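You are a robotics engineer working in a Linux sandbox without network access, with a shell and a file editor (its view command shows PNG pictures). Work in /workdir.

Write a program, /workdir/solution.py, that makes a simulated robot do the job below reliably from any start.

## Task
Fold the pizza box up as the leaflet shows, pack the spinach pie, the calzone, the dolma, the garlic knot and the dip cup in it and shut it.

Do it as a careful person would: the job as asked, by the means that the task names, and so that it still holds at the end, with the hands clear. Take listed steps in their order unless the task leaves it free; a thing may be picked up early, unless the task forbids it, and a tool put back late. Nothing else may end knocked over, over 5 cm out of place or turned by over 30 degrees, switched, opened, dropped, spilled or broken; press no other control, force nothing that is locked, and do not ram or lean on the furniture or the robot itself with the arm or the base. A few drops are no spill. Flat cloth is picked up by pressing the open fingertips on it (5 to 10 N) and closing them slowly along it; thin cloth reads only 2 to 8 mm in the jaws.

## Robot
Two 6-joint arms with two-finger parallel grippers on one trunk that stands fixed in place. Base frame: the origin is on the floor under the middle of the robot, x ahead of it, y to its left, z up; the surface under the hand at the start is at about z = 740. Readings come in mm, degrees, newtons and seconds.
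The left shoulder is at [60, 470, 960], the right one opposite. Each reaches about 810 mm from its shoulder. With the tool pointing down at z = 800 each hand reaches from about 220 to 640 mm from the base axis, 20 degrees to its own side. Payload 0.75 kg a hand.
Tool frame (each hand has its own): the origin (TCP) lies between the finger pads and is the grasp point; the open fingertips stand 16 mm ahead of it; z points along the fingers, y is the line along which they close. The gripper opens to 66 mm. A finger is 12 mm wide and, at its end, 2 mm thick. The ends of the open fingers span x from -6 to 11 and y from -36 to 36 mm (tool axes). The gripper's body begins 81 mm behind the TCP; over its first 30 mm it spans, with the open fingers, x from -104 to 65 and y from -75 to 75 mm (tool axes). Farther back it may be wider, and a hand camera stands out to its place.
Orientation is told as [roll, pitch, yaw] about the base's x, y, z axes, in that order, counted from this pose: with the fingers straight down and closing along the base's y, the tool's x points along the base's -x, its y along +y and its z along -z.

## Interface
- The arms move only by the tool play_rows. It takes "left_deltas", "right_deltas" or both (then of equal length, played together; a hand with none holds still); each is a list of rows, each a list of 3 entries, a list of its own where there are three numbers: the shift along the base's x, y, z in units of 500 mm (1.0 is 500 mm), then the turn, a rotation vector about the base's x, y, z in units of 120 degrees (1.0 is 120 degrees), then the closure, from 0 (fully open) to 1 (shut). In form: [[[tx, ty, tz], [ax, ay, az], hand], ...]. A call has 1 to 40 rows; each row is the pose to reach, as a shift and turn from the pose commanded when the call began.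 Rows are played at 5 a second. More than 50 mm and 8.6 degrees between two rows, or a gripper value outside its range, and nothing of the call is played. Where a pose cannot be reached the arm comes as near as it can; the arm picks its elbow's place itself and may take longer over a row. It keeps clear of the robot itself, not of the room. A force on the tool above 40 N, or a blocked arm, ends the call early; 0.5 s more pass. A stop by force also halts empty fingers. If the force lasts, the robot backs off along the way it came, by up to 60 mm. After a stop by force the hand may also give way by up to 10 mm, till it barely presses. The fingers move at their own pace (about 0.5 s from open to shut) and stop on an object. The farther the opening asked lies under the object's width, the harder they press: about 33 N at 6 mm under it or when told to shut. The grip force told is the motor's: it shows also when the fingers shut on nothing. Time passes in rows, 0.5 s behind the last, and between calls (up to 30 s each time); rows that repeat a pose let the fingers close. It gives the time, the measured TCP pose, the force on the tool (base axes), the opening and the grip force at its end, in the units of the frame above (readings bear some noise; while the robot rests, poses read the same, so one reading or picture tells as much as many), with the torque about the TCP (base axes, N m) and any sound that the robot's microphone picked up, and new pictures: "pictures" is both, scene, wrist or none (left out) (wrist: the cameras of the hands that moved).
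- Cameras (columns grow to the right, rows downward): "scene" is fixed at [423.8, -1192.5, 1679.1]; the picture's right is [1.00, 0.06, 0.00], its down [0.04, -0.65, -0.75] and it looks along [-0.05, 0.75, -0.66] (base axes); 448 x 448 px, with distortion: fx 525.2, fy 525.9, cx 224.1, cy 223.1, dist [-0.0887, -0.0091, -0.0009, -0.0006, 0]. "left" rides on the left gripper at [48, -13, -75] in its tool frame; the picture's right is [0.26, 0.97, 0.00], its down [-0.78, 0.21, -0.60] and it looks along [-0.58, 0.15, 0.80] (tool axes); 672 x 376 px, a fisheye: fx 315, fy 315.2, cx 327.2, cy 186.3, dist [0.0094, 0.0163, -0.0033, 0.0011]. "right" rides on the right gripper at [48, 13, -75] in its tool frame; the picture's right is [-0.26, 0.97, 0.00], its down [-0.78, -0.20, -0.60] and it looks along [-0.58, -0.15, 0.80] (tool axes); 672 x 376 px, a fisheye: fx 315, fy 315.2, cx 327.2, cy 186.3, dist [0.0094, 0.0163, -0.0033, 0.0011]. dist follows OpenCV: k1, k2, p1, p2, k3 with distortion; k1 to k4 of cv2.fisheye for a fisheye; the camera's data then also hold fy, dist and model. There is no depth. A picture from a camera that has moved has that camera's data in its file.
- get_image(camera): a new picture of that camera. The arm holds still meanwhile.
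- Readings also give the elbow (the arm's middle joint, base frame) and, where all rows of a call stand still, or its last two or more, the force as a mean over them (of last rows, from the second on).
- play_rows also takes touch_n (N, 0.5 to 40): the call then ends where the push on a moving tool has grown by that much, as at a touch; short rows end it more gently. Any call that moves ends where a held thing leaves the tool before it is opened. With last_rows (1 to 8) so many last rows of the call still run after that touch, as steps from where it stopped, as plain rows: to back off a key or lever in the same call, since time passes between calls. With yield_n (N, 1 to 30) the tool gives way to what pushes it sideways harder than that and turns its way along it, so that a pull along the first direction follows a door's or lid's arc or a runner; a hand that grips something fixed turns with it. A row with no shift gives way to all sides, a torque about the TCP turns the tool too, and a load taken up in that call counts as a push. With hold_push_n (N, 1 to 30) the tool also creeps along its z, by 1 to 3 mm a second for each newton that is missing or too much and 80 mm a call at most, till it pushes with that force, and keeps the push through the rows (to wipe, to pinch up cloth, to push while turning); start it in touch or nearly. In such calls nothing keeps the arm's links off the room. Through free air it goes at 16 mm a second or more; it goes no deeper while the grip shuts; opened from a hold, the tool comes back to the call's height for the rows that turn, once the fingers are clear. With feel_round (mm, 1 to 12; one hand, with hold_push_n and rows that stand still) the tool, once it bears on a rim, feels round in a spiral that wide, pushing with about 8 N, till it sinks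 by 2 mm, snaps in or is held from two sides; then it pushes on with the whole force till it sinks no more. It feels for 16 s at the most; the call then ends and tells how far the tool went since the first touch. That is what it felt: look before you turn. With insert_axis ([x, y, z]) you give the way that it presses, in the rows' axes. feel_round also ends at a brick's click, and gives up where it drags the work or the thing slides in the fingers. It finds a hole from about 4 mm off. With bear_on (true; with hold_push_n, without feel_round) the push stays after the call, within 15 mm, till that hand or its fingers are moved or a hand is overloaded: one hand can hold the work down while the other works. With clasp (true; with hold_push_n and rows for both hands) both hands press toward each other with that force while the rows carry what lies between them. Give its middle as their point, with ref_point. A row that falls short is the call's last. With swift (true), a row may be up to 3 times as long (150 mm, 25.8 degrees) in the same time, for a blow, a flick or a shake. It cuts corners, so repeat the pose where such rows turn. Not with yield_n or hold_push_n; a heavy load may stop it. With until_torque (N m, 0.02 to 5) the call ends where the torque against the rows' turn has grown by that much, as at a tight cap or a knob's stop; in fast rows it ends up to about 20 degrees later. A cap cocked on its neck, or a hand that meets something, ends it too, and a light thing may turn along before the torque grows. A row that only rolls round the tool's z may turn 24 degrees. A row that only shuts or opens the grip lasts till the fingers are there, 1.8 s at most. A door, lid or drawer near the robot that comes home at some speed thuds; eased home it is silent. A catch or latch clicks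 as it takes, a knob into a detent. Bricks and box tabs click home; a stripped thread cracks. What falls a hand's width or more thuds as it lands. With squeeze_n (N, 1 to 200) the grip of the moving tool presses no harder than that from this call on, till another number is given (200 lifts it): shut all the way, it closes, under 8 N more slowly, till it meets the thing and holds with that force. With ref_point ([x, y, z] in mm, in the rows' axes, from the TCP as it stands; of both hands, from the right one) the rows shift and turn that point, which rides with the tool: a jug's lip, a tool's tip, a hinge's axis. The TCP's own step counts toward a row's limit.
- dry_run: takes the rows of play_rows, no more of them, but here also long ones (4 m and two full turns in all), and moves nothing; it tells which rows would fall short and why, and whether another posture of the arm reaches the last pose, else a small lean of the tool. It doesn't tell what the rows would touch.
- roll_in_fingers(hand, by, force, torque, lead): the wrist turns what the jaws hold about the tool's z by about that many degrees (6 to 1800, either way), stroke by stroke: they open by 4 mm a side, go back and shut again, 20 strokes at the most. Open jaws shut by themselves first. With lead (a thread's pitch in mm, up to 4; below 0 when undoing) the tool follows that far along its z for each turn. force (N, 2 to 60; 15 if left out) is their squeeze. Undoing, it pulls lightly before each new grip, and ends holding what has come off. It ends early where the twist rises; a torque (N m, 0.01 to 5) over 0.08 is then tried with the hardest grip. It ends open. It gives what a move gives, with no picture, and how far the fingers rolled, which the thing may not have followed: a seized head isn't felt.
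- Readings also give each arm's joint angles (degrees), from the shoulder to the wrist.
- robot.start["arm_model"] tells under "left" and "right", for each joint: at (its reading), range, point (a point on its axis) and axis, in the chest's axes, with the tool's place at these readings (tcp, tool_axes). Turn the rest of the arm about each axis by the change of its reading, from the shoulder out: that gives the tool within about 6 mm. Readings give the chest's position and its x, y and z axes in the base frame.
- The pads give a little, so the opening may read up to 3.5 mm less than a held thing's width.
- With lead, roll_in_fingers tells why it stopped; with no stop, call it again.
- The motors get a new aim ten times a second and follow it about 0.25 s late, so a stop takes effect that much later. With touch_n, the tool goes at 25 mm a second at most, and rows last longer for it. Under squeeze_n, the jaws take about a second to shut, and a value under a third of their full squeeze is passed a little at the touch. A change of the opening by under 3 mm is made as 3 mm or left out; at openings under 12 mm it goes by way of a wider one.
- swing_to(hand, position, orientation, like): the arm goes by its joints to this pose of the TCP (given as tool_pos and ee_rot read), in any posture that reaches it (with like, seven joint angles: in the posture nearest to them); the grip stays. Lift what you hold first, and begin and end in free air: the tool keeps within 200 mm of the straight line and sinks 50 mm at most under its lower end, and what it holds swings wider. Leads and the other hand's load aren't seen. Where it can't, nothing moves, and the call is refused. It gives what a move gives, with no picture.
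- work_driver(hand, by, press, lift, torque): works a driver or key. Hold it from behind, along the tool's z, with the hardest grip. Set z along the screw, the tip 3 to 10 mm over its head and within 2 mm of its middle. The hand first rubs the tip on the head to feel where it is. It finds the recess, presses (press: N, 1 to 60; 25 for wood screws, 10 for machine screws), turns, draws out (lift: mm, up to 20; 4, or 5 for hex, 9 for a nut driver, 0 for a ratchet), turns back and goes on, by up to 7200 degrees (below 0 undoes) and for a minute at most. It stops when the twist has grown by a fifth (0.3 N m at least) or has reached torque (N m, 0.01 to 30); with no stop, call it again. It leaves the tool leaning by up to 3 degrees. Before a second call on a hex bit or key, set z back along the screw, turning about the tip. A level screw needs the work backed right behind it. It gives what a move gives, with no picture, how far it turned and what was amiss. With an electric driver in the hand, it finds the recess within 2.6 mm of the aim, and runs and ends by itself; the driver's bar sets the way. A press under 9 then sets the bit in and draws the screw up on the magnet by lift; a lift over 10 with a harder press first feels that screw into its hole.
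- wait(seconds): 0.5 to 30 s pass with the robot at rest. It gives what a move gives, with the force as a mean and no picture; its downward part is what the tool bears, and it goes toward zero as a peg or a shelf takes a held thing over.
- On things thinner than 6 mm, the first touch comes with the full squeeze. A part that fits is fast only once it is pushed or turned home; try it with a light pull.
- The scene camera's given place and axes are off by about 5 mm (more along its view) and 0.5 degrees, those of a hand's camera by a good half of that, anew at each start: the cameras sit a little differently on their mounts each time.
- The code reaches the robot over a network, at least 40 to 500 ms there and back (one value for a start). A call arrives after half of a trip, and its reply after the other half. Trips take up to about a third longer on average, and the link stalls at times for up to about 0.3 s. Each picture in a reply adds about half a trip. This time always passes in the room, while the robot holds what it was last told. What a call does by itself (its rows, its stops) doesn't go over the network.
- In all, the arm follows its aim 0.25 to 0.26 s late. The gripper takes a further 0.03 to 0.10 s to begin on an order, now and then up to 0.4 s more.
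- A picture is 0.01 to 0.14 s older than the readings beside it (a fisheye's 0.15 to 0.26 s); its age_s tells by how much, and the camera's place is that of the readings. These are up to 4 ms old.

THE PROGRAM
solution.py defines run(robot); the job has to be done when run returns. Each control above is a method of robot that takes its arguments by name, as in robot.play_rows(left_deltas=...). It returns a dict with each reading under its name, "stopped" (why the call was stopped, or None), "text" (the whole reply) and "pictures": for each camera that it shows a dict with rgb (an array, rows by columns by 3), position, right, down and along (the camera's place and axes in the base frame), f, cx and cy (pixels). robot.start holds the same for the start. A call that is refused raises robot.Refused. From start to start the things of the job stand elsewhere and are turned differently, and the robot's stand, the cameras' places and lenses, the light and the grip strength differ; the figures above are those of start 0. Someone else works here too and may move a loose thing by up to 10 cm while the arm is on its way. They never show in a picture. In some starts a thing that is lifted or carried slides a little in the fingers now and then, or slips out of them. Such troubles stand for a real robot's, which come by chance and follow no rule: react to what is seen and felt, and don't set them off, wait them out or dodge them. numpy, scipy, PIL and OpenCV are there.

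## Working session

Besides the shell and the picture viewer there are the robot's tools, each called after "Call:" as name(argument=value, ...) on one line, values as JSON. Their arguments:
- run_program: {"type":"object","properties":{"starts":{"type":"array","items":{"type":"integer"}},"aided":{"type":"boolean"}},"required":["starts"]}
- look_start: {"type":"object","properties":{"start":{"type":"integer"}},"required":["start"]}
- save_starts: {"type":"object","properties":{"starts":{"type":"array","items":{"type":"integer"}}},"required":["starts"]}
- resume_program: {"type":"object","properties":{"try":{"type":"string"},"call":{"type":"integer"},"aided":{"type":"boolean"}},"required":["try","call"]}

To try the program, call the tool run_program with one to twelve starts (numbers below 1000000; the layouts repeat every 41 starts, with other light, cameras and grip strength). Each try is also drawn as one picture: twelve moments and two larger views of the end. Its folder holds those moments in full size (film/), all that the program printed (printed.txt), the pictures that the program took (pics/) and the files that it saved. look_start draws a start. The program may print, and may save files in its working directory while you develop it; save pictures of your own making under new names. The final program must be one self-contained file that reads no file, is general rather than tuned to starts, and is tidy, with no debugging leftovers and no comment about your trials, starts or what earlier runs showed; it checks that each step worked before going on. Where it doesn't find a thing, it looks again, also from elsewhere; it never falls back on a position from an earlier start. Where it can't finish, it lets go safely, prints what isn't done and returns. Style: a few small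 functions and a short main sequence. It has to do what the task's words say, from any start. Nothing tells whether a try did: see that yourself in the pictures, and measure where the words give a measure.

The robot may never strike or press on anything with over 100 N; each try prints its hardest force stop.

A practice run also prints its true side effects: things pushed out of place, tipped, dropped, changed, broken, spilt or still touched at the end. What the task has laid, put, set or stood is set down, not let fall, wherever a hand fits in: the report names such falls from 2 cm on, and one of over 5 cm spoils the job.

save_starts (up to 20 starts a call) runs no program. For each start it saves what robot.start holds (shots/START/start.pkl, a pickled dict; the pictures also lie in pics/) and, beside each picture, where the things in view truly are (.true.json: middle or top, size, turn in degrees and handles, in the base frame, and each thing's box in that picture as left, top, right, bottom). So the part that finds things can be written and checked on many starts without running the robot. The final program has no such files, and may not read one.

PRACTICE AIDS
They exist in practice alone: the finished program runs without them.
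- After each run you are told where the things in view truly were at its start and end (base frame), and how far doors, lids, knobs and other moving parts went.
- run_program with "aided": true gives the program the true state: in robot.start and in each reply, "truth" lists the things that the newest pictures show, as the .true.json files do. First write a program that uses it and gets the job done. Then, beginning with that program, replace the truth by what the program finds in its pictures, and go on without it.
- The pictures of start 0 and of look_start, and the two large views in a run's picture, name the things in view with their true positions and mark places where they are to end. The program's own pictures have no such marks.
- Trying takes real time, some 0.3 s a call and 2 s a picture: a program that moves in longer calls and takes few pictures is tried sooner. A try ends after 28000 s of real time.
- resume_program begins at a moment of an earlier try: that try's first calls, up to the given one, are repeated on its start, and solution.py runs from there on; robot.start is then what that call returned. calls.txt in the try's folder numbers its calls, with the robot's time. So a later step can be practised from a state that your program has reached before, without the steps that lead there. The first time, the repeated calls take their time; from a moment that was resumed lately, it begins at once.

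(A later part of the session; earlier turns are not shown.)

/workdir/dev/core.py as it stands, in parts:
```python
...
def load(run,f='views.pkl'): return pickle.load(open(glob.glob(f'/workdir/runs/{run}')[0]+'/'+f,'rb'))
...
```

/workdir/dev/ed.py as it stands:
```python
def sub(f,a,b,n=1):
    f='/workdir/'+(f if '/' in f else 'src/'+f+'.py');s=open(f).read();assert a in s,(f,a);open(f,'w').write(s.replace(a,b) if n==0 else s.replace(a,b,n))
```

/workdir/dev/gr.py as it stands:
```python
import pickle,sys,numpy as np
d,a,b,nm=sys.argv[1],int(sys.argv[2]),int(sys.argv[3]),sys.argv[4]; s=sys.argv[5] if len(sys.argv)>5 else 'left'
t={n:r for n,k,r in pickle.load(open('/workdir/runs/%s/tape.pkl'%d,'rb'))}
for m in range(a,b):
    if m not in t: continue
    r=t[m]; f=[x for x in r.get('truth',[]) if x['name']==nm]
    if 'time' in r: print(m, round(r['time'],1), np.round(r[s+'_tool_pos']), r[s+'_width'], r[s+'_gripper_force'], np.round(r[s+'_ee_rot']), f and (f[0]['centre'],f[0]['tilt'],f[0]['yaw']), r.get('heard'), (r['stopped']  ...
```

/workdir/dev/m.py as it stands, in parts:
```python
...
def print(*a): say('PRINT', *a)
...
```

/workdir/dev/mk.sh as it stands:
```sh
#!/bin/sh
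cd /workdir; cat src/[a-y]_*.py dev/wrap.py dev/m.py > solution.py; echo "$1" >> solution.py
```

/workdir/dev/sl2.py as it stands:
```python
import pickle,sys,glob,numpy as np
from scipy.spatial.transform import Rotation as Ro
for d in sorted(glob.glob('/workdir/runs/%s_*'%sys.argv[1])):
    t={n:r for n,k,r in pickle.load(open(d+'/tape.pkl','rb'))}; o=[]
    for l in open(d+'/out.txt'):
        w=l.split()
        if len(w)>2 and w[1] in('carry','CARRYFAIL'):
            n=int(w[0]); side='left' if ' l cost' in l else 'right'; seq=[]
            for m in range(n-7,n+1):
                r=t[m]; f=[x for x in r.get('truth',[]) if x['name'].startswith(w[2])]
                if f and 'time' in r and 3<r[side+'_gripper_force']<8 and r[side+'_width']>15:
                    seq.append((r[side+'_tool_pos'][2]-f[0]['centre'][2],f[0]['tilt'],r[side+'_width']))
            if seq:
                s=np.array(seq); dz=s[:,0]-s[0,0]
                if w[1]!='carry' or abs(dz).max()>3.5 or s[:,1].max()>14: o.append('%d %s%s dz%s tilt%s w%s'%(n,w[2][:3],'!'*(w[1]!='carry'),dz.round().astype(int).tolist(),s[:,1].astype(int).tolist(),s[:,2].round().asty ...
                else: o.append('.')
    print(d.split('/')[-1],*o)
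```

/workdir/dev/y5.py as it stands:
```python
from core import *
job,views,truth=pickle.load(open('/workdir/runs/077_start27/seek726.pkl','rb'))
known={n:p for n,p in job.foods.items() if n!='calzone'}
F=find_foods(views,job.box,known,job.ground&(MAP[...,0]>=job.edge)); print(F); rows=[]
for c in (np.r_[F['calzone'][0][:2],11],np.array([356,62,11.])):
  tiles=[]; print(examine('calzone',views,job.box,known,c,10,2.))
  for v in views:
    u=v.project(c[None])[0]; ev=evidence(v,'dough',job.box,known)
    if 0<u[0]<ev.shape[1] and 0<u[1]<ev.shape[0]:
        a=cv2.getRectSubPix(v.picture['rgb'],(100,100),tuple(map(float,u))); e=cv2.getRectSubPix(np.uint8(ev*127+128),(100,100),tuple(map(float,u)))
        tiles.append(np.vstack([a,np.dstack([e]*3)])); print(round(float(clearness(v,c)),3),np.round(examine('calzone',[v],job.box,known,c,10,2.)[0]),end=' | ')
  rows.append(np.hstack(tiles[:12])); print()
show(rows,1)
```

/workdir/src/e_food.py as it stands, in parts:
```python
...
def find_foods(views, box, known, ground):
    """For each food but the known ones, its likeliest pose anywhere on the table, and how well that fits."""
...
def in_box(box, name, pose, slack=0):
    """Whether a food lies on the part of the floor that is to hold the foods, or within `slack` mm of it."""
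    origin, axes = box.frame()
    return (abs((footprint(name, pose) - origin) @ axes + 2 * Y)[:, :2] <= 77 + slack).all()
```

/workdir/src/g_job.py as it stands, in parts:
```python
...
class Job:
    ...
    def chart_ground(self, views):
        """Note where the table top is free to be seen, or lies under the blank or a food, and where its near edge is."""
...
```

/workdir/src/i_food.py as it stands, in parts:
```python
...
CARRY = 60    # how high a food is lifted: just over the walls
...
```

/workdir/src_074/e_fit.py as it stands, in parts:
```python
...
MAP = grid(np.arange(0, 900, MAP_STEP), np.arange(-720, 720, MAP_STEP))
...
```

Call:
resume_program(try="071_start27", call=406, aided=true)

```text
start 27: the program ran to its end; ended at 2234 s after 191 calls; force stops 0; side effects: dolma was let fall 2 cm into its place; picture: runs/078_start27/film.png
truly, at the start (base frame, mm): pizza box middle [314.0, 44.0, 741.0], turned -155.0 degrees; spinach pie middle [267.0, 295.0, 751.0], turned 10.0 degrees; pizza box inside top [315.0, 42.0, 743.0], turned -155.0 degrees; calzone middle [512.0, 81.0, 751.0], turned 38.0 degrees; dolma middle [256.0, -292.0, 750.0], turned 8.0 degrees; garlic knot middle [412.0, -382.0, 751.0], turned -8.0 degrees; dip cup middle [487.0, 334.0, 752.0], turned -73.0 degrees; pizza box right back ear middle [261.0, -115.0, 741.0], turned to 0.0 degrees (shut 90.0, open 0.0); pizza box right lid wing middle [321.0, -219.0, 741.0], turned to 0.0 degrees (shut 90.0, open 0.0); pizza box back wall middle [366.0, -66.0, 741.0], turned to -0.0 degrees (shut 90.0, open 0.0); pizza box lid middle [415.0, -171.0, 741.0], turned to 0.0 degrees (shut 90.0, open 0.0); pizza box right side middle [209.0, -6.0, 741.0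], turned to 0.0 degrees (shut 90.0, open 0.0); pizza box left lid wing middle [513.0, -129.0, 741.0], turned to 0.0 degrees (shut 90.0, open 0.0); pizza box left back ear middle [471.0, -16.0, 741.0], turned to 0.0 degrees (shut 90.0, open 0.0); pizza box lid flap middle [463.0, -272.0, 741.0], turned to 0.0 degrees (shut 90.0, open 0.0); pizza box front wall middle [263.0, 154.0, 741.0], turned to -0.0 degrees (shut 90.0, open 0.0)
truly, at the end (base frame, mm): pizza box middle [403.0, 37.0, 742.0], turned 180.0 degrees; spinach pie middle [324.0, 467.0, 751.0], turned -1.0 degrees; pizza box inside top [403.0, 36.0, 743.0], turned 180.0 degrees; calzone middle [494.0, 467.0, 751.0], turned 0.0 degrees; dolma middle [465.0, -81.0, 773.0], turned -66.0 degrees; garlic knot middle [412.0, -382.0, 751.0], turned -8.0 degrees; dip cup middle [403.0, 451.0, 752.0], turned -74.0 degrees; pizza box wall top middle [403.0, 131.0, 791.0], turned to 89.8 degrees (shut 90.0, open 0.0); pizza box lid flap middle [401.0, -298.0, 760.0], turned to 69.3 degrees (shut 90.0, open 0.0); pizza box front wall middle [403.0, 134.0, 766.0], turned to 89.4 degrees (shut 90.0, open 0.0); pizza box inner wall middle [403.0, 127.0, 766.0], turned to 89.3 degrees (shut 90.0, open 0.0); pizza box right front ear middle [341.0, 131.0, 766.0], turned to 89.6 degrees (shut 90.0, open 0.0); pizza box left lid wing middle [486.0, -204.0, 761.0], turned to 98.5 degrees (shut 90.0, open 0.0); pizza box lid middle [402.0, -200.0, 741.0], turned to 0.1 degrees (shut 90.0, open 0.0); pizza box right lid wing middle [317.0, -203.0, 761.0], turned to 95.9 degrees (shut 90.0, open 0.0); pizza box left side middle [494.0, 37.0, 766.0], turned to 90.3 degrees (shut 90.0, open 0.0)
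truly, parts that move: pizza box right back ear turns from 90 (shut) to 0 (open) degrees: 0 at the start, 0 to 93.9 on the way, 93.8 at the end; pizza box right lid wing turns from 90 (shut) to 0 (open) degrees: 0 at the start, 0 to 95.9 on the way, 95.9 at the end; pizza box back wall turns from 90 (shut) to 0 (open) degrees: -0 at the start, -0.2 to -0 on the way, -0.2 at the end; pizza box lid turns from 90 (shut) to 0 (open) degrees: 0 at the start, 0 to 0.1 on the way, 0.1 at the end; pizza box right side turns from 90 (shut) to 0 (open) degrees: 0 at the start, 0 to 89.9 on the way, 89.9 at the end; pizza box left lid wing turns from 90 (shut) to 0 (open) degrees: 0 at the start, 0 to 98.6 on the way, 98.5 at the end; pizza box left back ear turns from 90 (shut) to 0 (open) degrees: 0 at the start, 0 to 93.9 on the way, 93.9 at the end; pizza box lid flap turns from 90 (shut) to 0 (open) degrees: 0 at the start, 0 to 69.4 on the way, 69.3 at the end
```

```bash
cd /workdir; cat runs/078_start27/out.txt | cut -c1-150
```

```text
edge 176.0
406 == pack the dolma
421 fit 680 0.000 [404 36 -0.] [ 1.2 -1.9 0.2]
423 see dolma [ 340 -385 0.] 0.84 d=6 [ 2 -1.] 
424 see dolma [ 342 -385 0.] 0.87 d=2 [ 4 -1.] 
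429 STOP stopped in row 20 (right hand): the held thing left the tool; the commanded pose is now the measured one
430 CARRYFAIL dolma r cost 11 [448 -4 270.] w 31.9
432 anchor left [-0 -0 0.]
435 anchor right [1 1 4.]
454 seek ('dolm', 476, -72, 80)
457 fit 688 0.000 [404 35 -0.] [ 1.2 -1.9 0.2]
457 == pack the dolma
459 see dolma [469 -72 105.] 0.82 d=7 [4 8.] 52
PRINT pack the dolma: not to be seen: dolma
493 fit 680 0.000 [404 36 -0.] [ 1.3 -1.8 0.2] nfe=86/90
493 == pack the dolma
495 see dolma [464 -70 110.] 0.82 d=5 [-0 12.] 52
PRINT pack the dolma: not to be seen: dolma
529 fit 684 0.000 [404 36 -0.] [ 1.3 -1.7 0.2] nfe=85/90
529 == pack the dolma
PRINT pack the dolma: not to be seen: dolma
563 fit 679 0.000 [404 36 -0.] [ 1.2 -1.8 0.2]
563 == pack the dolma
594 seek ('dolm', 476, -72, 85)
597 fit 676 0.000 [404 36 -0.] [ 1.2 -1.7 0.2]
GAVE UP could not pack the dolma in 5 tries
MF 5 0.0 0.0 0.0 0.0
597 calls 474 s real
```

```bash
cd /workdir; python3 dev/gr.py 078_start27 424 432 dolma right; echo; python3 dev/gr.py 077_start27 472 483 dolma right; grep -A12 '^428' runs/078_start27/log.txt | head; python3 - <<'EOF'
import pickle
t={n:r for n,k,r in pickle.load(open('/workdir/runs/078_start27/tape.pkl','rb'))}
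print(t[429]['text'][:1200])
EOF
```

```text
424 1363.4 [ 341. -384.  795.] 42.2 0.1 [-1. 10.  0.] ([338.0, -384.0, 750.0], 0, -1.0) None 
426 1366.8 [ 342. -383.  762.] 42.2 0.1 [-1. 10.  0.] ([338.0, -384.0, 750.0], 0, -1.0) None 
427 1371.2 [ 340. -382.  761.] 23.6 5.4 [-1. 10.  0.] ([337.0, -383.0, 751.0], 0, 0.0) None 
428 1373.9 [ 341. -384.  821.] 23.6 4.1 [-1. 10.  1.] ([337.0, -384.0, 801.0], 2, 0.0) None 
429 1379.7 [452. -31. 825.] 0.0 9.7 [  1.   8. -84.] ([465.0, -81.0, 773.0], 52, -66.0) None stopped in row 20 (right hand): the held
430 1381.0 [452. -31. 826.] 31.9 0.1 [  1.   8. -84.] ([465.0, -81.0, 773.0], 52, -66.0) None 
431 1382.2 [452. -31. 826.] 31.9 0.1 [  1.   8. -84.] ([465.0, -81.0, 773.0], 52, -66.0) None 

472 1557.2 [ 336. -385.  794.] 42.2 0.1 [-1. 10.  0.] ([332.0, -384.0, 750.0], 0, -180.0) None 
473 1559.9 [ 336. -384.  762.] 42.2 0.0 [-1. 10.  0.] ([332.0, -384.0, 750.0], 0, -180.0) None 
474 1563.9 [ 335. -384.  761.] 23.9 2.7 [-1. 10.  0.] ([332.0, -384.0, 750.0], 0, -180.0) None 
475 1566.1 [ 336. -384.  820.] 23.9 2.4 [-1. 10.  0.] ([332.0, -384.0, 809.0], 0, -180.0) None 
476 1571.8 [443.  -5. 823.] 23.9 2.2 [  1.   9. -90.] ([444.0, -3.0, 813.0], 0, 90.0) None 
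478 1574.8 [444.  -6. 789.] 23.9 2.8 [  1.   9. -90.] ([444.0, -4.0, 779.0], 0, 90.0) None 
480 1577.8 [444.  -5. 764.] 23.9 2.7 [  1.   9. -90.] ([444.0, -4.0, 754.0], 0, 90.0) None 
481 1579.8 [442.  -6. 760.] 31.9 0.1 [  0.   9. -90.] ([444.0, -4.0, 753.0], 0, 90.0) None 
482 1581.6 [444.  -4. 822.] 31.9 0.1 [  1.   9. -90.] ([444.0, -4.0, 753.0], 0, 90.0) None 
428 K [ 339 -385 64.] e[-1 0.5 0 ] F[0 0 0.] w23.6 
  fw=89 lbe=93 lf=69 llw=98 rbe=94 rlw=96 wt=90 W=1 [[403.0, 37.0, 741.0], 0]
430 K [455 -28 70.] e[-0.4 0.6 0.2] F[0 0 0.] w31.9 
  fw=89 iw=89 lbe=94 llw=98 ls=90 rbe=94 rs=90 wt=90 [[403.0, 37.0, 742.0], 0]
431 F [329 419 242.] e[0 0 0.] F[0 0 0.] w66.1 
  fw=89 iw=89 lbe=94 llw=98 ls=90 rbe=94 rs=90 wt=90 [[403.0, 37.0, 742.0], 0]
433 F [330 420 240.] e[ 0.3 0.2 -0.2] F[0 0 0.] w66.1 
  fw=89 iw=89 lbe=94 llw=98 ls=90 rbe=94 rs=90 wt=90 [[403.0, 37.0, 742.0], 0]
434 K [455 -28 88.] e[-1.6 -1.7 -3.9] F[0 0 0.] w31.9 
  fw=89 iw=89 lbe=94 llw=98 ls=90 rbe=94 rs=90 wt=90 [[403.0, 37.0, 742.0], 0]
time: 1379.7
left_tool_pos: [335.9, 421.7, 998.6]
left_ee_rot: [-2.3, 26.3, -5.2]
left_wrist_force: [1.6, 0.3, 0.2]
left_wrist_torque: [0.04, 0.14, -0.02]
left_width: 66.1
left_gripper_force: 0.0
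left_joint angles: [7.5, 3.6, 0.0, 101.5, 3.4, 101.2, 2.8]
left_elbow: [138.0, 460.0, 1255.9]
right_tool_pos: [452.1, -31.2, 825.4]
right_ee_rot: [1.2, 7.8, -83.9]
right_wrist_force: [-1.9, -1.6, 0.1]
right_wrist_torque: [0.05, 0.05, 0.01]
right_width: 0.0
right_gripper_force: 9.7
right_joint angles: [46.5, 53.0, 0.0, 50.4, 5.5, 70.6, 128.9]
right_elbow: [250.0, -270.0, 1093.0]
right joints allow a turn about the tool's z of: [40.0, -300.0]
chest position: [0.0, -0.2, 960.1]
chest axes: [[1.0, 0.0, 0.0], [0.0, 1.0, 0.0], [0.0, 0.0, 1.0]]
stopped in row 20 (right hand): the held thing left the tool; the commanded pose is now the measured one
```

```bash
cd /workdir/dev; python3 - <<'EOF'
from ed import sub
sub('e_food',"np.ones((7, 7)), borderValue=0)","np.ones((15, 15)), borderValue=0)")
sub('i_food',"CARRY = 60    # how high a food is lifted: just over the walls","CARRY = 72    # how high a food is lifted: over the walls, even if it has slid down in the fingers")
sub('i_food',"(CARRY, CARRY, 48, 36, 25)","(CARRY, CARRY, 60, 48, 36, 28)")
EOF
python3 y5.py | head -1; cd ..;  sh dev/mk.sh "RESUME=('071_start27',406);DROPS={'garlic knot':[(30,-70)],'spinach pie':[(40,0)],'calzone':[(-35,38)]}"
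```

```text
{'calzone': (array([ 634., -716.,  180.]), np.float64(0.6537819764189234))}
```

Call:
resume_program(try="071_start27", call=406, aided=true)

```text
start 27: the program ran to its end; ended at 6043 s after 1034 calls; force stops 0; side effects: side pie was dropped, not set down; side knot was dropped, not set down; spinach pie was let fall 6 cm into its place; garlic knot was let fall 6 cm into its place; picture: runs/079_start27/film.png
truly, at the start (base frame, mm): pizza box middle [314.0, 44.0, 741.0], turned -155.0 degrees; spinach pie middle [267.0, 295.0, 751.0], turned 10.0 degrees; pizza box inside top [315.0, 42.0, 743.0], turned -155.0 degrees; calzone middle [512.0, 81.0, 751.0], turned 38.0 degrees; dolma middle [256.0, -292.0, 750.0], turned 8.0 degrees; garlic knot middle [412.0, -382.0, 751.0], turned -8.0 degrees; dip cup middle [487.0, 334.0, 752.0], turned -73.0 degrees; pizza box right back ear middle [261.0, -115.0, 741.0], turned to 0.0 degrees (shut 90.0, open 0.0); pizza box right lid wing middle [321.0, -219.0, 741.0], turned to 0.0 degrees (shut 90.0, open 0.0); pizza box back wall middle [366.0, -66.0, 741.0], turned to -0.0 degrees (shut 90.0, open 0.0); pizza box lid middle [415.0, -171.0, 741.0], turned to 0.0 degrees (shut 90.0, open 0.0); pizza box right side middle [209.0, -6.0, 741.0], turned to 0.0 degrees (shut 90.0, open 0.0); pizza box left lid wing middle [513.0, -129.0, 741.0], turned to 0.0 degrees (shut 90.0, open 0.0); pizza box left back ear middle [471.0, -16.0, 741.0], turned to 0.0 degrees (shut 90.0, open 0.0); pizza box lid flap middle [463.0, -272.0, 741.0], turned to 0.0 degrees (shut 90.0, open 0.0); pizza box front wall middle [263.0, 154.0, 741.0], turned to -0.0 degrees (shut 90.0, open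 0.0)
truly, at the end (base frame, mm): pizza box middle [403.0, 38.0, 741.0], turned 180.0 degrees; spinach pie middle [439.0, 45.0, 765.0], turned 0.0 degrees; pizza box inside top [403.0, 37.0, 743.0], turned 180.0 degrees; calzone middle [494.0, 467.0, 751.0], turned 0.0 degrees; dolma middle [444.0, -3.0, 753.0], turned -90.0 degrees; garlic knot middle [420.0, -33.0, 762.0], turned -50.0 degrees; dip cup middle [354.0, 4.0, 755.0], turned -75.0 degrees; pizza box wall top middle [404.0, 132.0, 791.0], turned to 89.8 degrees (shut 90.0, open 0.0); pizza box lid flap middle [402.0, -297.0, 760.0], turned to 69.3 degrees (shut 90.0, open 0.0); pizza box front wall middle [404.0, 135.0, 766.0], turned to 89.4 degrees (shut 90.0, open 0.0); pizza box inner wall middle [404.0, 128.0, 766.0], turned to 89.3 degrees (shut 90.0, open 0.0); pizza box right front ear middle [342.0, 132.0, 766.0], turned to 89.6 degrees (shut 90.0, open 0.0); pizza box right lid wing middle [317.0, -202.0, 761.0], turned to 95.9 degrees (shut 90.0, open 0.0); pizza box lid middle [402.0, -199.0, 742.0], turned to -0.0 degrees (shut 90.0, open 0.0); pizza box left lid wing middle [486.0, -203.0, 761.0], turned to 98.5 degrees (shut 90.0, open 0.0); pizza box right side middle [312.0, 39.0, 766.0], turned to 89.9 degrees (shut 90.0, open 0.0)
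truly, parts that move: pizza box right back ear turns from 90 (shut) to 0 (open) degrees: 0 at the start, 0 to 93.9 on the way, 93.8 at the end; pizza box right lid wing turns from 90 (shut) to 0 (open) degrees: 0 at the start, 0 to 95.9 on the way, 95.9 at the end; pizza box back wall turns from 90 (shut) to 0 (open) degrees: -0 at the start, -0 to -0 on the way, 0 at the end; pizza box lid turns from 90 (shut) to 0 (open) degrees: 0 at the start, 0 to 0.1 on the way, -0 at the end; pizza box right side turns from 90 (shut) to 0 (open) degrees: 0 at the start, 0 to 89.9 on the way, 89.9 at the end; pizza box left lid wing turns from 90 (shut) to 0 (open) degrees: 0 at the start, 0 to 98.6 on the way, 98.5 at the end; pizza box left back ear turns from 90 (shut) to 0 (open) degrees: 0 at the start, 0 to 93.5 on the way, 91.3 at the end; pizza box lid flap turns from 90 (shut) to 0 (open) degrees: 0 at the start, 0 to 69.4 on the way, 69.3 at the end
```

```bash
cd /workdir; cat runs/079_start27/out.txt | cut -c1-150; python3 dev/sl2.py 079
```

```text
edge 176.0
406 == pack the dolma
421 fit 684 0.000 [404 36 -0.] [ 1 -2.2 0.2]
423 see dolma [ 341 -385 0.] 0.85 d=6 [ 3 -1.] 
424 see dolma [ 342 -385 0.] 0.87 d=0 [ 4 -1.] 
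433 carry dolma r cost 11 [448 -3 270.] w 31.5
434 see dolma [445 -5 90.] 0.89 d=4 [ 1 -1.] 
437 fit 691 0.000 [405 36 -0.] [ 1.1 -2.3 0.2]
437 == pack the dip cup
439 see dip c [405 450 0.] 0.89 d=5 [ 2 -1.] 
440 see dip c [405 449 0.] 0.89 d=0 [ 2 -2.] 
449 carry dip c l cost 0 [357 3 -0.] w 62.3
450 see dip c [356 2 0.] 0.86 d=2 [ 2 -2.] 
453 fit 681 0.000 [404 36 -0.] [ 1.1 -2 0.2]
453 == pack the garlic knot
455 see garli [ 414 -382 0.] 0.83 d=7 [ 2 -0.] 
456 see garli [ 415 -383 0.] 0.81 d=1 [ 3 -1.] 
463 DROPPED garlic knot (array([ 16., -69., 22.]), 49, -50.0)
464 CARRYFAIL garli r cost 15 [407 -9 -0.] w 49.0
484 seek ('garl', 424, -22, 0)
487 fit 688 0.000 [405 37 -0.] [ 1.2 -1.6 0.2] nfe=86/90
487 == pack the garlic knot
489 see garli [426 -34 0.] 0.68 d=13 [ 6 -1.] 49
491 see garli [429 -32 0.] 0.63 d=4 [9 1.] 49
511 seek ('garl', 424, -22, 0)
514 fit 688 0.000 [404 37 -0.] [ 1.2 -1.5 0.4] nfe=85/90
514 == pack the spinach pie
516 see spina [326 466 0.] 0.90 d=0 [ 2 -1.] 
517 see spina [326 466 0.] 0.92 d=0 [ 2 -1.] 
524 DROPPED spinach pie (array([35., 8., 25.]), 33, 0.0)
525 CARRYFAIL spina l cost 3 [446 70 -0.] w 54.0
545 seek ('spin', 487, 468, 355)
548 fit 692 0.000 [404 37 -0.] [ 1.2 -1.7 0.3] nfe=85/90
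548 == pack the spinach pie
550 see spina [488 469 0.] 0.37 d=2 [ 50 424.] 33
570 seek ('spin', 487, 468, 355)
572 see spina [485 470 0.] 0.37 d=3 [ 46 425.] 33
592 seek ('spin', 487, 468, 355)
594 see spina [489 469 0.] 0.34 d=2 [ 50 424.] 33
614 seek ('spin', 487, 468, 355)
616 see spina [488 469 0.] 0.37 d=2 [ 50 424.] 33
636 seek ('spin', 487, 468, 355)
638 see spina [489 469 0.] 0.37 d=2 [ 50 424.] 33
658 seek ('spin', 487, 468, 355)
660 see spina [487 469 0.] 0.37 d=1 [ 48 424.] 33
680 seek ('spin', 485, 468, 355)
682 see spina [495 469 0.] 0.38 d=10 [ 56 424.] 33
702 seek ('spin', 487, 468, 355)
704 see spina [484 469 0.] 0.40 d=3 [ 46 424.] 33
724 seek ('spin', 486, 468, 355)
726 see spina [489 469 0.] 0.37 d=3 [ 50 424.] 33
746 seek ('spin', 487, 468, 355)
748 see spina [488 469 0.] 0.38 d=2 [ 50 424.] 33
768 seek ('spin', 485, 468, 355)
PRINT pack the spinach pie: the spinach pie is not where it was seen
771 fit 685 0.000 [405 37 -0.] [ 1.4 -1.7 0.4] nfe=85/90
771 == pack the spinach pie
773 see spina [489 469 0.] 0.36 d=4 [ 50 424.] 33
793 seek ('spin', 487, 468, 355)
795 see spina [487 469 0.] 0.40 d=1 [ 48 424.] 33
815 seek ('spin', 487, 468, 355)
817 see spina [489 469 0.] 0.37 d=2 [ 50 424.] 33
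837 seek ('spin', 486, 468, 355)
839 see spina [487 469 0.] 0.38 d=1 [ 48 424.] 33
859 seek ('spin', 486, 468, 355)
861 see spina [489 469 0.] 0.36 d=3 [ 50 424.] 33
881 seek ('spin', 486, 468, 355)
883 see spina [487 469 0.] 0.40 d=1 [ 48 424.] 33
903 seek ('spin', 486, 468, 355)
905 see spina [489 469 0.] 0.37 d=3 [ 50 424.] 33
925 seek ('spin', 487, 468, 355)
927 see spina [491 469 0.] 0.33 d=4 [ 52 424.] 33
947 seek ('spin', 487, 468, 355)
949 see spina [489 469 0.] 0.36 d=2 [ 50 424.] 33
969 seek ('spin', 487, 468, 355)
971 see spina [489 469 0.] 0.37 d=2 [ 50 424.] 33
991 seek ('spin', 486, 468, 355)
PRINT pack the spinach pie: the spinach pie is not where it was seen
994 fit 688 0.000 [405 36 -0.] [ 1.5 -1.8 0.3] nfe=85/90
994 == pack the spinach pie
996 see spina [487 470 0.] 0.38 d=2 [ 48 424.] 33
1016 seek ('spin', 487, 468, 355)
1018 see spina [487 469 0.] 0.37 d=1 [ 48 424.] 33
1038 seek ('spin', 487, 468, 355)
1040 see spina [484 469 0.] 0.37 d=3 [ 46 424.] 33
1060 seek ('spin', 485, 468, 355)
1062 see spina [490 469 0.] 0.36 d=5 [ 50 424.] 33
1082 seek ('spin', 487, 468, 355)
1084 see spina [489 469 0.] 0.34 d=2 [ 50 424.] 33
1104 seek ('spin', 487, 468, 355)
1106 see spina [489 469 0.] 0.36 d=2 [ 50 424.] 33
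1126 seek ('spin', 487, 468, 355)
1128 see spina [487 469 0.] 0.39 d=1 [ 48 424.] 33
1148 seek ('spin', 487, 468, 355)
1150 see spina [486 469 0.] 0.38 d=2 [ 47 424.] 33
1170 seek ('spin', 487, 468, 355)
1172 see spina [488 469 0.] 0.37 d=2 [ 50 424.] 33
1192 seek ('spin', 487, 468, 355)
1194 see spina [488 469 0.] 0.38 d=1 [ 49 424.] 33
1214 seek ('spin', 487, 468, 355)
PRINT pack the spinach pie: the spinach pie is not where it was seen
1217 fit 682 0.000 [405 37 -0.] [ 1.4 -1.5 0.4]
1217 == pack the spinach pie
1219 see spina [486 470 0.] 0.35 d=2 [ 47 425.] 33
1239 seek ('spin', 487, 468, 355)
1241 see spina [489 470 0.] 0.35 d=2 [ 50 424.] 33
1261 seek ('spin', 485, 468, 355)
1263 see spina [488 469 0.] 0.36 d=3 [ 49 424.] 33
1283 seek ('spin', 486, 468, 355)
1285 see spina [489 469 0.] 0.37 d=3 [ 50 424.] 33
1305 seek ('spin', 487, 468, 355)
1307 see spina [485 470 0.] 0.37 d=2 [ 46 424.] 33
1327 seek ('spin', 487, 468, 355)
1329 see spina [489 469 0.] 0.35 d=2 [ 50 424.] 33
1349 seek ('spin', 487, 468, 355)
1351 see spina [494 469 0.] 0.34 d=7 [ 55 424.] 33
1371 seek ('spin', 487, 468, 355)
1373 see spina [486 469 0.] 0.37 d=2 [ 46 424.] 33
1393 seek ('spin', 485, 468, 355)
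1395 see spina [489 469 0.] 0.37 d=4 [ 50 424.] 33
1415 seek ('spin', 487, 468, 355)
1417 see spina [484 469 0.] 0.38 d=3 [ 46 424.] 33
1437 seek ('spin', 485, 468, 355)
PRINT pack the spinach pie: the spinach pie is not where it was seen
1440 fit 680 0.000 [405 37 -0.] [ 1.4 -1.6 0.3] nfe=86/90
GAVE UP could not pack the spinach pie in 5 tries
MF 10 0.0 0.0 0.0 0.0
1440 calls 2225 s real
079_start27 . . 464 gar! dz[0, 0, -1] tilt[0, 0, 0] w[40, 40, 40]
```

```bash
cd /workdir/dev; python3 - <<'EOF'
from ed import sub
sub('e_food',"np.ones((15, 15)), borderValue=0)","np.ones((11, 11)))")
sub('e_food',"linear_sum_assignment(scores, maximize=True)","linear_sum_assignment(scores ** 5, maximize=True)")
sub('g_job',"cv2.MORPH_CLOSE, np.ones((11, 11))) > 0","cv2.MORPH_CLOSE, np.ones((11, 11)), borderValue=0) > 0")
sub('g_job',"MAP[..., 0] > 158, 0","MAP[..., 0] > 150, 0")
EOF
cat > y6.py <<'EOF'
from core import *
j0,v0,_=pickle.load(open('/workdir/runs/071_start27/seek017.pkl','rb')); j1=pickle.load(open('/workdir/runs/071_start27/stage017.pkl','rb'))[0]; j1.chart_ground(v0)
g=j1.ground; print(j1.edge, MAP[g].min(0), MAP[g].max(0))
for f,name in (('077_start27/seek726','calzone'),('079_start27/seek545','spinach pie')):
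    job,views,truth=pickle.load(open('/workdir/runs/%s.pkl'%f,'rb'))
    known={n:p for n,p in job.foods.items() if n!=name and in_box(job.box,n,p,15)}
    print(find_foods(views,job.box,known,g), truth[name]['centre'])
EOF
python3 y6.py
```

```text
176.0 [ 176. -700.    0.] [876. 592.   0.]
{'calzone': (array([358.7,  54.7, 190. ]), np.float64(0.6433676772285123))} [354.0, 64.0, 754.0]
{'spinach pie': (array([487., 468., 355.]), np.float64(0.6038210942924422)), 'calzone': (array([498., 466.,   0.]), np.float64(0.8783527032695936))} [439.0, 45.0, 765.0]
```

```bash
cd /workdir; ls; ls src dev; wc -l src/*.py; cat dev/mk.sh
```

```text
dev
pics
runs
shots
solution.py
src
src_065
src_071
src_074
start0
dev:
a.sh
blank.pkl
bot.py
cal.pkl
core.py
dry.py
dry2.py
e1.py
ed.py
edge.py
fin.py
fit0.py
fit1.py
fl.py
geo.py
gf.py
gm.py
gr.py
kin.py
lf.py
lg.sh
lib0.py
m.py
m41.py
m56.py
maps.py
maps0.png
maps1.png
mk.sh
mock.py
mock2.py
mont.py
o.sh
poses.pkl
scenes0.png
scenes1.png
scenes2.png
scenes3.png
sh1.py
sl.py
sl2.py
sm.sh
st.py
st2.py
steps.py
steps56.py
t1.py
t10.py
t11.py
t12.py
t13.py
t14.py
t15.py
t16.py
t2.py
t20.py
t21.py
t22.py
t3.py
t4.py
t5.py
t6.py
t7.py
t8.py
t9.py
tr.py
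u1.py
u2.py
u3.py
u4.py
u5.py
u6.py
v.png
v2.png
w1.py
w2.py
w3.py
w4.py
w5.py
w6.py
w7.py
wrap.py
x1.py
x2.py
y1.py
y2.py
y3.py
y4.py
y5.py
y6.py

src:
a_head.py
b_arm.py
c_view.py
d_box.py
e_fit.py
e_food.py
f_move.py
g_job.py
h_room.py
i_food.py
j_fold.py
k_shut.py
l_main.py
z_run.py
   51 src/a_head.py
  108 src/b_arm.py
   70 src/c_view.py
   85 src/d_box.py
  158 src/e_fit.py
  116 src/e_food.py
  171 src/f_move.py
  155 src/g_job.py
   54 src/h_room.py
  198 src/i_food.py
  336 src/j_fold.py
   93 src/k_shut.py
   79 src/l_main.py
   12 src/z_run.py
 1686 total
#!/bin/sh
cd /workdir; cat src/[a-y]_*.py dev/wrap.py dev/m.py > solution.py; echo "$1" >> solution.py
```

```bash
cd /workdir; cat src/a_head.py src/b_arm.py src/c_view.py src/d_box.py
```

```text
"""Fold a pizza box from its flat blank, pack five things in it and shut it.

Units are mm, degrees and newtons. All is planned in the table frame: the base frame raised to the table top
and, where the blank's front points to the right, mirrored, so that the front always lies toward +y. The
"front" arm stands on that side, the "rear" arm on the lid's. The box frame has its origin in the middle of the
box's floor, x toward the side that is far from the robot and y toward the front wall.
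"""
import re
from collections import namedtuple
from contextlib import suppress
from copy import deepcopy
from itertools import product

import cv2
import numpy as np
from scipy.optimize import linear_sum_assignment
from scipy.spatial.transform import Rotation

X, Y, Z = np.eye(3)
NONE = np.zeros(3)
TABLE = 740 * Z
DOWN = np.diag([-1., 1, -1])    # the tool's axes with the fingers down, closing along y
TIP = np.array([2.5, 0, 16])    # the middle between the fingertips, in the tool frame
OPEN = 66


class Trouble(Exception):
    """A step cannot go on as planned."""


def unit(v):
    return v / (np.linalg.norm(v, axis=-1, keepdims=True) + 1e-12)


def cos_sin(angle):
    return np.cos(np.radians(angle)), np.sin(np.radians(angle))


def turn(rotvec):
    return cv2.Rodrigues(np.radians(rotvec, dtype=float))[0]


def rotvec(R):
    return Rotation.from_matrix(R).as_rotvec(degrees=True)


def hand(yaw, lean_x=0, lean_y=0):
    """The tool pointing down, turned by yaw, its upper end then leaned toward +x and +y."""
    return turn([-lean_y, lean_x, 0]) @ turn(yaw * Z) @ DOWN


# ---------------------------------------------------------------- arms

UPPER_ARM, FOREARM, WRIST_TO_TCP = np.array([59.5, 0, 300]), 300, 199.7
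GIVE = np.array([.8, .2, .28, .7, .35, 1.])    # how far each joint gives, degrees per N m


class Arm:
    """One arm: its kinematics, where its readings are off, and how it trails its commands."""

    # Errors of the readings: joint zeros, shift of the base, joint flex under weight, camera's shift and turn.
    SPREAD = np.array([3] * 6 + [7] * 3 + [.001, .3, .5, .5, .5, .001] + [4] * 3 + [.3] * 3)

    def __init__(self, side, mirror, reply):
        self.side, self.name = side, 'left' if side * mirror > 0 else 'right'
        self.flip = np.diag([1., mirror, 1])
        self.shoulder = np.array([60., 470 * side, 220])
        self.error = np.zeros(len(self.SPREAD))
        self.read(reply)
        self.opening = min(self.width, OPEN)
        self.halt()

    def read(self, reply):
        R = Rotation.from_euler('xyz', reply[self.name + '_ee_rot'], degrees=True).as_matrix() @ DOWN
        self.told = self.flip @ (reply[self.name + '_tool_pos'] - TABLE), self.flip @ R @ self.flip
        self.q = self.joints(*self.told)[0]
        self.width, self.posture = reply[self.name + '_width'], reply[self.name + '_joint angles']

    def halt(self):
        """Go on from where the arm has got to. Its command is then only guessed, till it is anchored."""
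        self.goal, self.force, self.q_goal, self.heading = self.tip(), NONE, self.q, np.zeros(6)
        self.sent, self.adrift = self.chain(self.q - self.sag(self.q))[:2], True

    def joints(self, tcp, R):
        """The joint angles for a pose, and how far inside its limits the arm stays (negative: outside)."""
        w = tcp - WRIST_TO_TCP * R[:, 2] - self.shoulder
        upper, crook = np.linalg.norm(UPPER_ARM), np.arctan2(UPPER_ARM[0], UPPER_ARM[2])
        bend = np.arccos(np.clip((w @ w - upper ** 2 - FOREARM ** 2) / (2 * upper * FOREARM), -1, 1))
        lift = np.arctan2(np.hypot(*w[:2]), w[2]) - np.arctan2(FOREARM * np.sin(bend), upper + FOREARM * np.cos(bend))
        q = np.degrees([np.arctan2(w[1], w[0]), lift - crook, bend + crook])
        W = (turn(q[0] * Z) @ turn((q[1] + q[2]) * Y)).T @ R
        q = np.r_[q, np.degrees([np.arctan2(W[1, 2], W[0, 2]), np.arccos(W[2, 2]), np.arctan2(W[2, 1], -W[2, 0])])]
        return q, min(upper + FOREARM - 6 - np.linalg.norm(w), 69.5 - q[1], 125 - q[4], q[4] - 8, 172 - abs(q[5]))

    def chain(self, q):
        """The tool's pose at these joint angles, each joint's axis, and a point on that axis."""
        p, R, axes, points = self.shoulder, np.eye(3), [], []
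        for angle, axis, link in zip(q, (Z, Y, Y, Z, Y, Z), (NONE, UPPER_ARM, FOREARM * Z, NONE, NONE, NONE)):
            axes.append(R @ axis)
            points.append(p)
            R = R @ turn(angle * axis)
            p = p + R @ link
        return p + WRIST_TO_TCP * R[:, 2], R, np.array(axes), np.array(points)

    def weight(self, q):
        """The torque (N m) that the links' weight puts on each joint."""
        _, R, axes, points = self.chain(q)
        middles = np.array([(points[1] + points[2]) / 2, (points[2] + points[3]) / 2, points[3] + 100 * R[:, 2]])
        borne = np.triu(np.tile([7.85, 6.87, 8.83], (3, 1)))[[0, 0, 1, 2, 2, 2]]
        lever = (borne @ middles - borne.sum(1, keepdims=True) * points) / 1000
        return lever[:, 0] * axes[:, 1] - lever[:, 1] * axes[:, 0]

    def sag(self, q):
        return self.weight(q) * [0, .11, .23, .1, .22, 0] + [0, .2, -.2, 0, -.08, 0]

    def true_pose(self, q, error):
        p, R = self.chain(q + error[:6] + error[9:15] * self.weight(q))[:2]
        return p + error[6:9], R

    def tip(self):
        p, R = self.true_pose(self.q, self.error)
        return p + R @ TIP, R

    def solve(self, tip, R):
        """The joint readings with which the fingertips are truly at a pose, and the room left to the limits."""
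        q = self.joints(tip - R @ TIP - self.error[6:9], R)[0] - self.error[:6]
        q = q - self.error[9:15] * self.weight(q)
        room = self.joints(tip - R @ TIP - self.error[6:9], R)[1]
        return q, min(room, 69.5 - q[1], 125 - q[4], 172 - abs(q[5]))

    def aim(self, tip, R, force):
        """The command that, against sag and friction, brings the fingertips to a pose and pushes there."""
        q, room = self.solve(tip, R)
        if room < 0:
            raise Trouble(f'the {self.name} arm does not reach {tip.round()}')
        self.heading, self.q_goal = np.clip(self.heading + (q - self.q_goal) / .08, -1, 1), q
        friction = self.weight(q) * [0, .07, .11, 0, 0, 0] + [.1, .25, .03, .15, .17, .15]
        axes, points = self.chain(q)[2:]
        push = np.cross(axes, tip - points) @ force / 1000
        return self.chain(q + GIVE * push - self.sag(q) + friction * self.heading)[:2]

    def camera(self, view, error):
        p, R = self.true_pose(view.q, error)
        return p + R @ (view.mount[0] + error[15:18]), R @ turn(error[18:]) @ view.mount[1]


class Tripod:
    """What carries the scene camera."""

    SPREAD = np.array([7] * 3 + [.6] * 3)
    name, q, told = 'scene', None, (NONE, np.eye(3))

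    def __init__(self, mirror):
        self.flip, self.error = np.diag([1., mirror, 1]), np.zeros(6)

    def camera(self, view, error):
        return view.mount[0] + error[:3], turn(error[3:]) @ view.mount[1]


# ---------------------------------------------------------------- pictures

def sample(image, uv):
    """The image's values at pixel positions of any shape; 0 outside it."""
    grid = np.float32(uv).reshape(len(uv), -1, 2)
    values = cv2.remap(np.float32(image), grid, None, cv2.INTER_LINEAR)
    return values.reshape(uv.shape[:-1] + image.shape[2:])


class View:
    """A picture, its camera, and its colours as they differ from the table's."""

    def __init__(self, picture, carrier):
        self.picture, self.carrier, self.q = picture, carrier, carrier.q
        p, R = carrier.told
        axes = carrier.flip @ np.array([picture['right'], picture['down'], picture['along']]).T
        self.mount = R.T @ (carrier.flip @ (picture['position'] - TABLE) - p), R.T @ axes
        self.slip = np.zeros(6)    # what the carrier's errors leave unexplained in this one picture
        self.place()
        self.classify()

    def classify(self):
        rgb = cv2.GaussianBlur(np.float32(self.picture['rgb']), (0, 0), .7) + 4
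        self.glare = rgb[..., 0] > 250
        greenish = (rgb[..., 1] > 1.1 * rgb[..., 0]) & (rgb[..., 1] > .95 * rgb[..., 2]) & (rgb[..., 1] > 60)
        rgb /= np.median(rgb[greenish], axis=0) if greenish.any() else 128
        red, green, blue = np.moveaxis(rgb, 2, 0)
        warm, blue, light = np.log(red / green), np.log(blue / green), np.log(green)
        self.redness = red - green
        self.table = (abs(warm) < .12) & (abs(blue) < .11) & (light > -1)
        self.card = (warm > .22) & (blue < -.02) & (light > -.9)
        yellow = -blue - warm / 3
        self.food = {'dough': (yellow > .07 - .2 * np.minimum(light, 0)) & (warm > .22) & (light > -.5),
                     'blue': (blue > .3) & (warm < .1),
                     'leaf': (yellow > .11) & (warm < .26) & (light < -.22) & (light > -1.3)}

    def place(self):
        p, axes = self.carrier.camera(self, self.carrier.error)
        self.eye, self.axes = p + self.slip[:3], turn(self.slip[3:]) @ axes

    def pixels(self, seen):
        """The pixels of points given in the camera's axes."""
        c, k = self.picture, self.picture['dist']
        x, y, z = np.moveaxis(seen, -1, 0)
        if c['model'] == 'fisheye':
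            r = np.hypot(x, y) + 1e-9
            angle = np.arctan2(r, z)
            scale = angle * np.polyval([*k[3::-1], 1], angle ** 2) / r
            x, y = x * scale, y * scale
        else:
            x, y = x / z, y / z
            r2 = np.minimum(x * x + y * y, 1)
            scale = np.polyval([k[4], k[1], k[0], 1], r2) + 2 * (k[2] * y + k[3] * x)
            x, y = x * scale + k[3] * r2, y * scale + k[2] * r2
        return np.stack([c['f'] * x + c['cx'], c['fy'] * y + c['cy']], -1)

    def project(self, points):
        return self.pixels((points - self.eye) @ self.axes)

    def cover(self, polygons):
        """The pixels that these polygons cover."""
        mask = np.zeros(self.table.shape, np.uint8)
        for polygon in polygons:
            cv2.fillPoly(mask, [np.int32(self.project(polygon) * 8)], 1, shift=3)
        return mask

    def votes(self):
        return np.float32(self.card) - self.table


# ---------------------------------------------------------------- the box

Panel = namedtuple('Panel', 'parent hinge out rim along')


def panel(parent, out, corners):
    """A panel of the flat blank. Its first corner lies on its crease; `out` points away from that."""
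    corners = np.array([(x, y, 1.5) for x, y in corners])
    rim, along = [], []
    for a, b in zip(corners, np.roll(corners, -1, 0)):
        count = int(np.linalg.norm(b - a) / 6) + 1
        rim += list(np.linspace(a, b, count, endpoint=False))
        along += [NONE] + [unit(b - a)] * (count - 1)
    return Panel(parent, corners[0], out, np.array(rim), np.array(along))


def blank():
    def across(*half):
        return half + tuple((-x, y) for x, y in half[::-1])

    panels = {
        'floor': panel(None, X, across((91.5, -96.7), (91.5, 96.6))),
        'front wall': panel('floor', Y, across((91.5, 96.6), (91.5, 145.5))),
        'wall top': panel('front wall', Y, across((87.6, 145.5), (87.6, 152.3))),
        'inner wall': panel('wall top', Y, across((87.6, 152.3), (87.6, 198), (67, 198), (64, 201), (34, 201), (31, 198))),
        'back wall': panel('floor', -Y, across((91.5, -96.7), (91.5, -145.7))),
        'lid': panel('back wall', -Y, across((87, -145.7), (87, -328.5))),
        'flap': panel('lid', -Y, across((84.3, -328.5), (74.3, -368.5)))}
    for s, name in ((1, 'far'), (-1, 'near')):
        for part, parent, out, corners in (
                ('side', 'floor', s * X, ((91.5, -93.3), (140.7, -93.3), (140.7, 93.3), (91.5, 93.3))),
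                ('front ear', name + ' side', Y, ((94, 93.3), (138.7, 93.3), (138.7, 136.5), (127.5, 151.6), (94, 151.6))),
                ('back ear', name + ' side', -Y, ((94, -93.3), (138.7, -93.3), (138.7, -133.5), (127.5, -148.6), (94, -148.6))),
                ('wing', 'lid', s * X, ((87, -147), (99.5, -156), (111.5, -168.3), (120.8, -183), (126.6, -198),
                                        (126.6, -304), (87, -323.5)))):
            panels[f'{name} {part}'] = panel(parent, out, [(s * x, y) for x, y in corners])
    return panels


PANELS = blank()
CREASES = list(PANELS)[1:]


class Box:
    """Where the box lies and how far each crease is folded."""

    def __init__(self, x=0., y=0., yaw=0.):
        self.pose = np.array([x, y, yaw], float)
        self.angle = dict.fromkeys(CREASES, 0.)

    def frame(self):
        return np.array([*self.pose[:2], 0]), turn(self.pose[2] * Z)

    def placed(self, frame=None):
        """For each panel, the shift and turn that take it from the flat blank to where it is now."""
        moves = {'floor': frame or self.frame()}
        for name in CREASES:
            part = PANELS[name]
            shift, R = moves[part.parent]
            fold = turn(self.angle[name] * np.cross(part.out, Z))
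            moves[name] = shift + R @ (part.hinge - fold @ part.hinge), R @ fold
        return moves

    def faces(self, frame=None):
        return [shift + (PANELS[name].rim + half * Z) @ R.T
                for name, (shift, R) in self.placed(frame).items() for half in (-1.5, 1.5)]

    def height(self):
        return max(49, *(face[:, 2].max() for face in self.faces()))

    def rims(self):
        """Points on the panels' rims: place, direction, panel's normal, and motion per degree of each crease."""
        moves, rows = self.placed(), []
        for name, (shift, R) in moves.items():
            points = shift + PANELS[name].rim @ R.T
            motion, carrier = np.zeros((len(points), len(CREASES), 3)), name
            while carrier != 'floor':
                part, (origin, Q) = PANELS[carrier], moves[carrier]
                axis = np.radians(Q @ np.cross(part.out, Z))
                motion[:, CREASES.index(carrier)] = np.cross(axis, points - origin - Q @ part.hinge)
                carrier = part.parent
            rows.append((points, PANELS[name].along @ R.T, np.tile(R[:, 2], (len(points), 1)), motion))
        return [np.concatenate(column) for column in zip(*rows)]
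```

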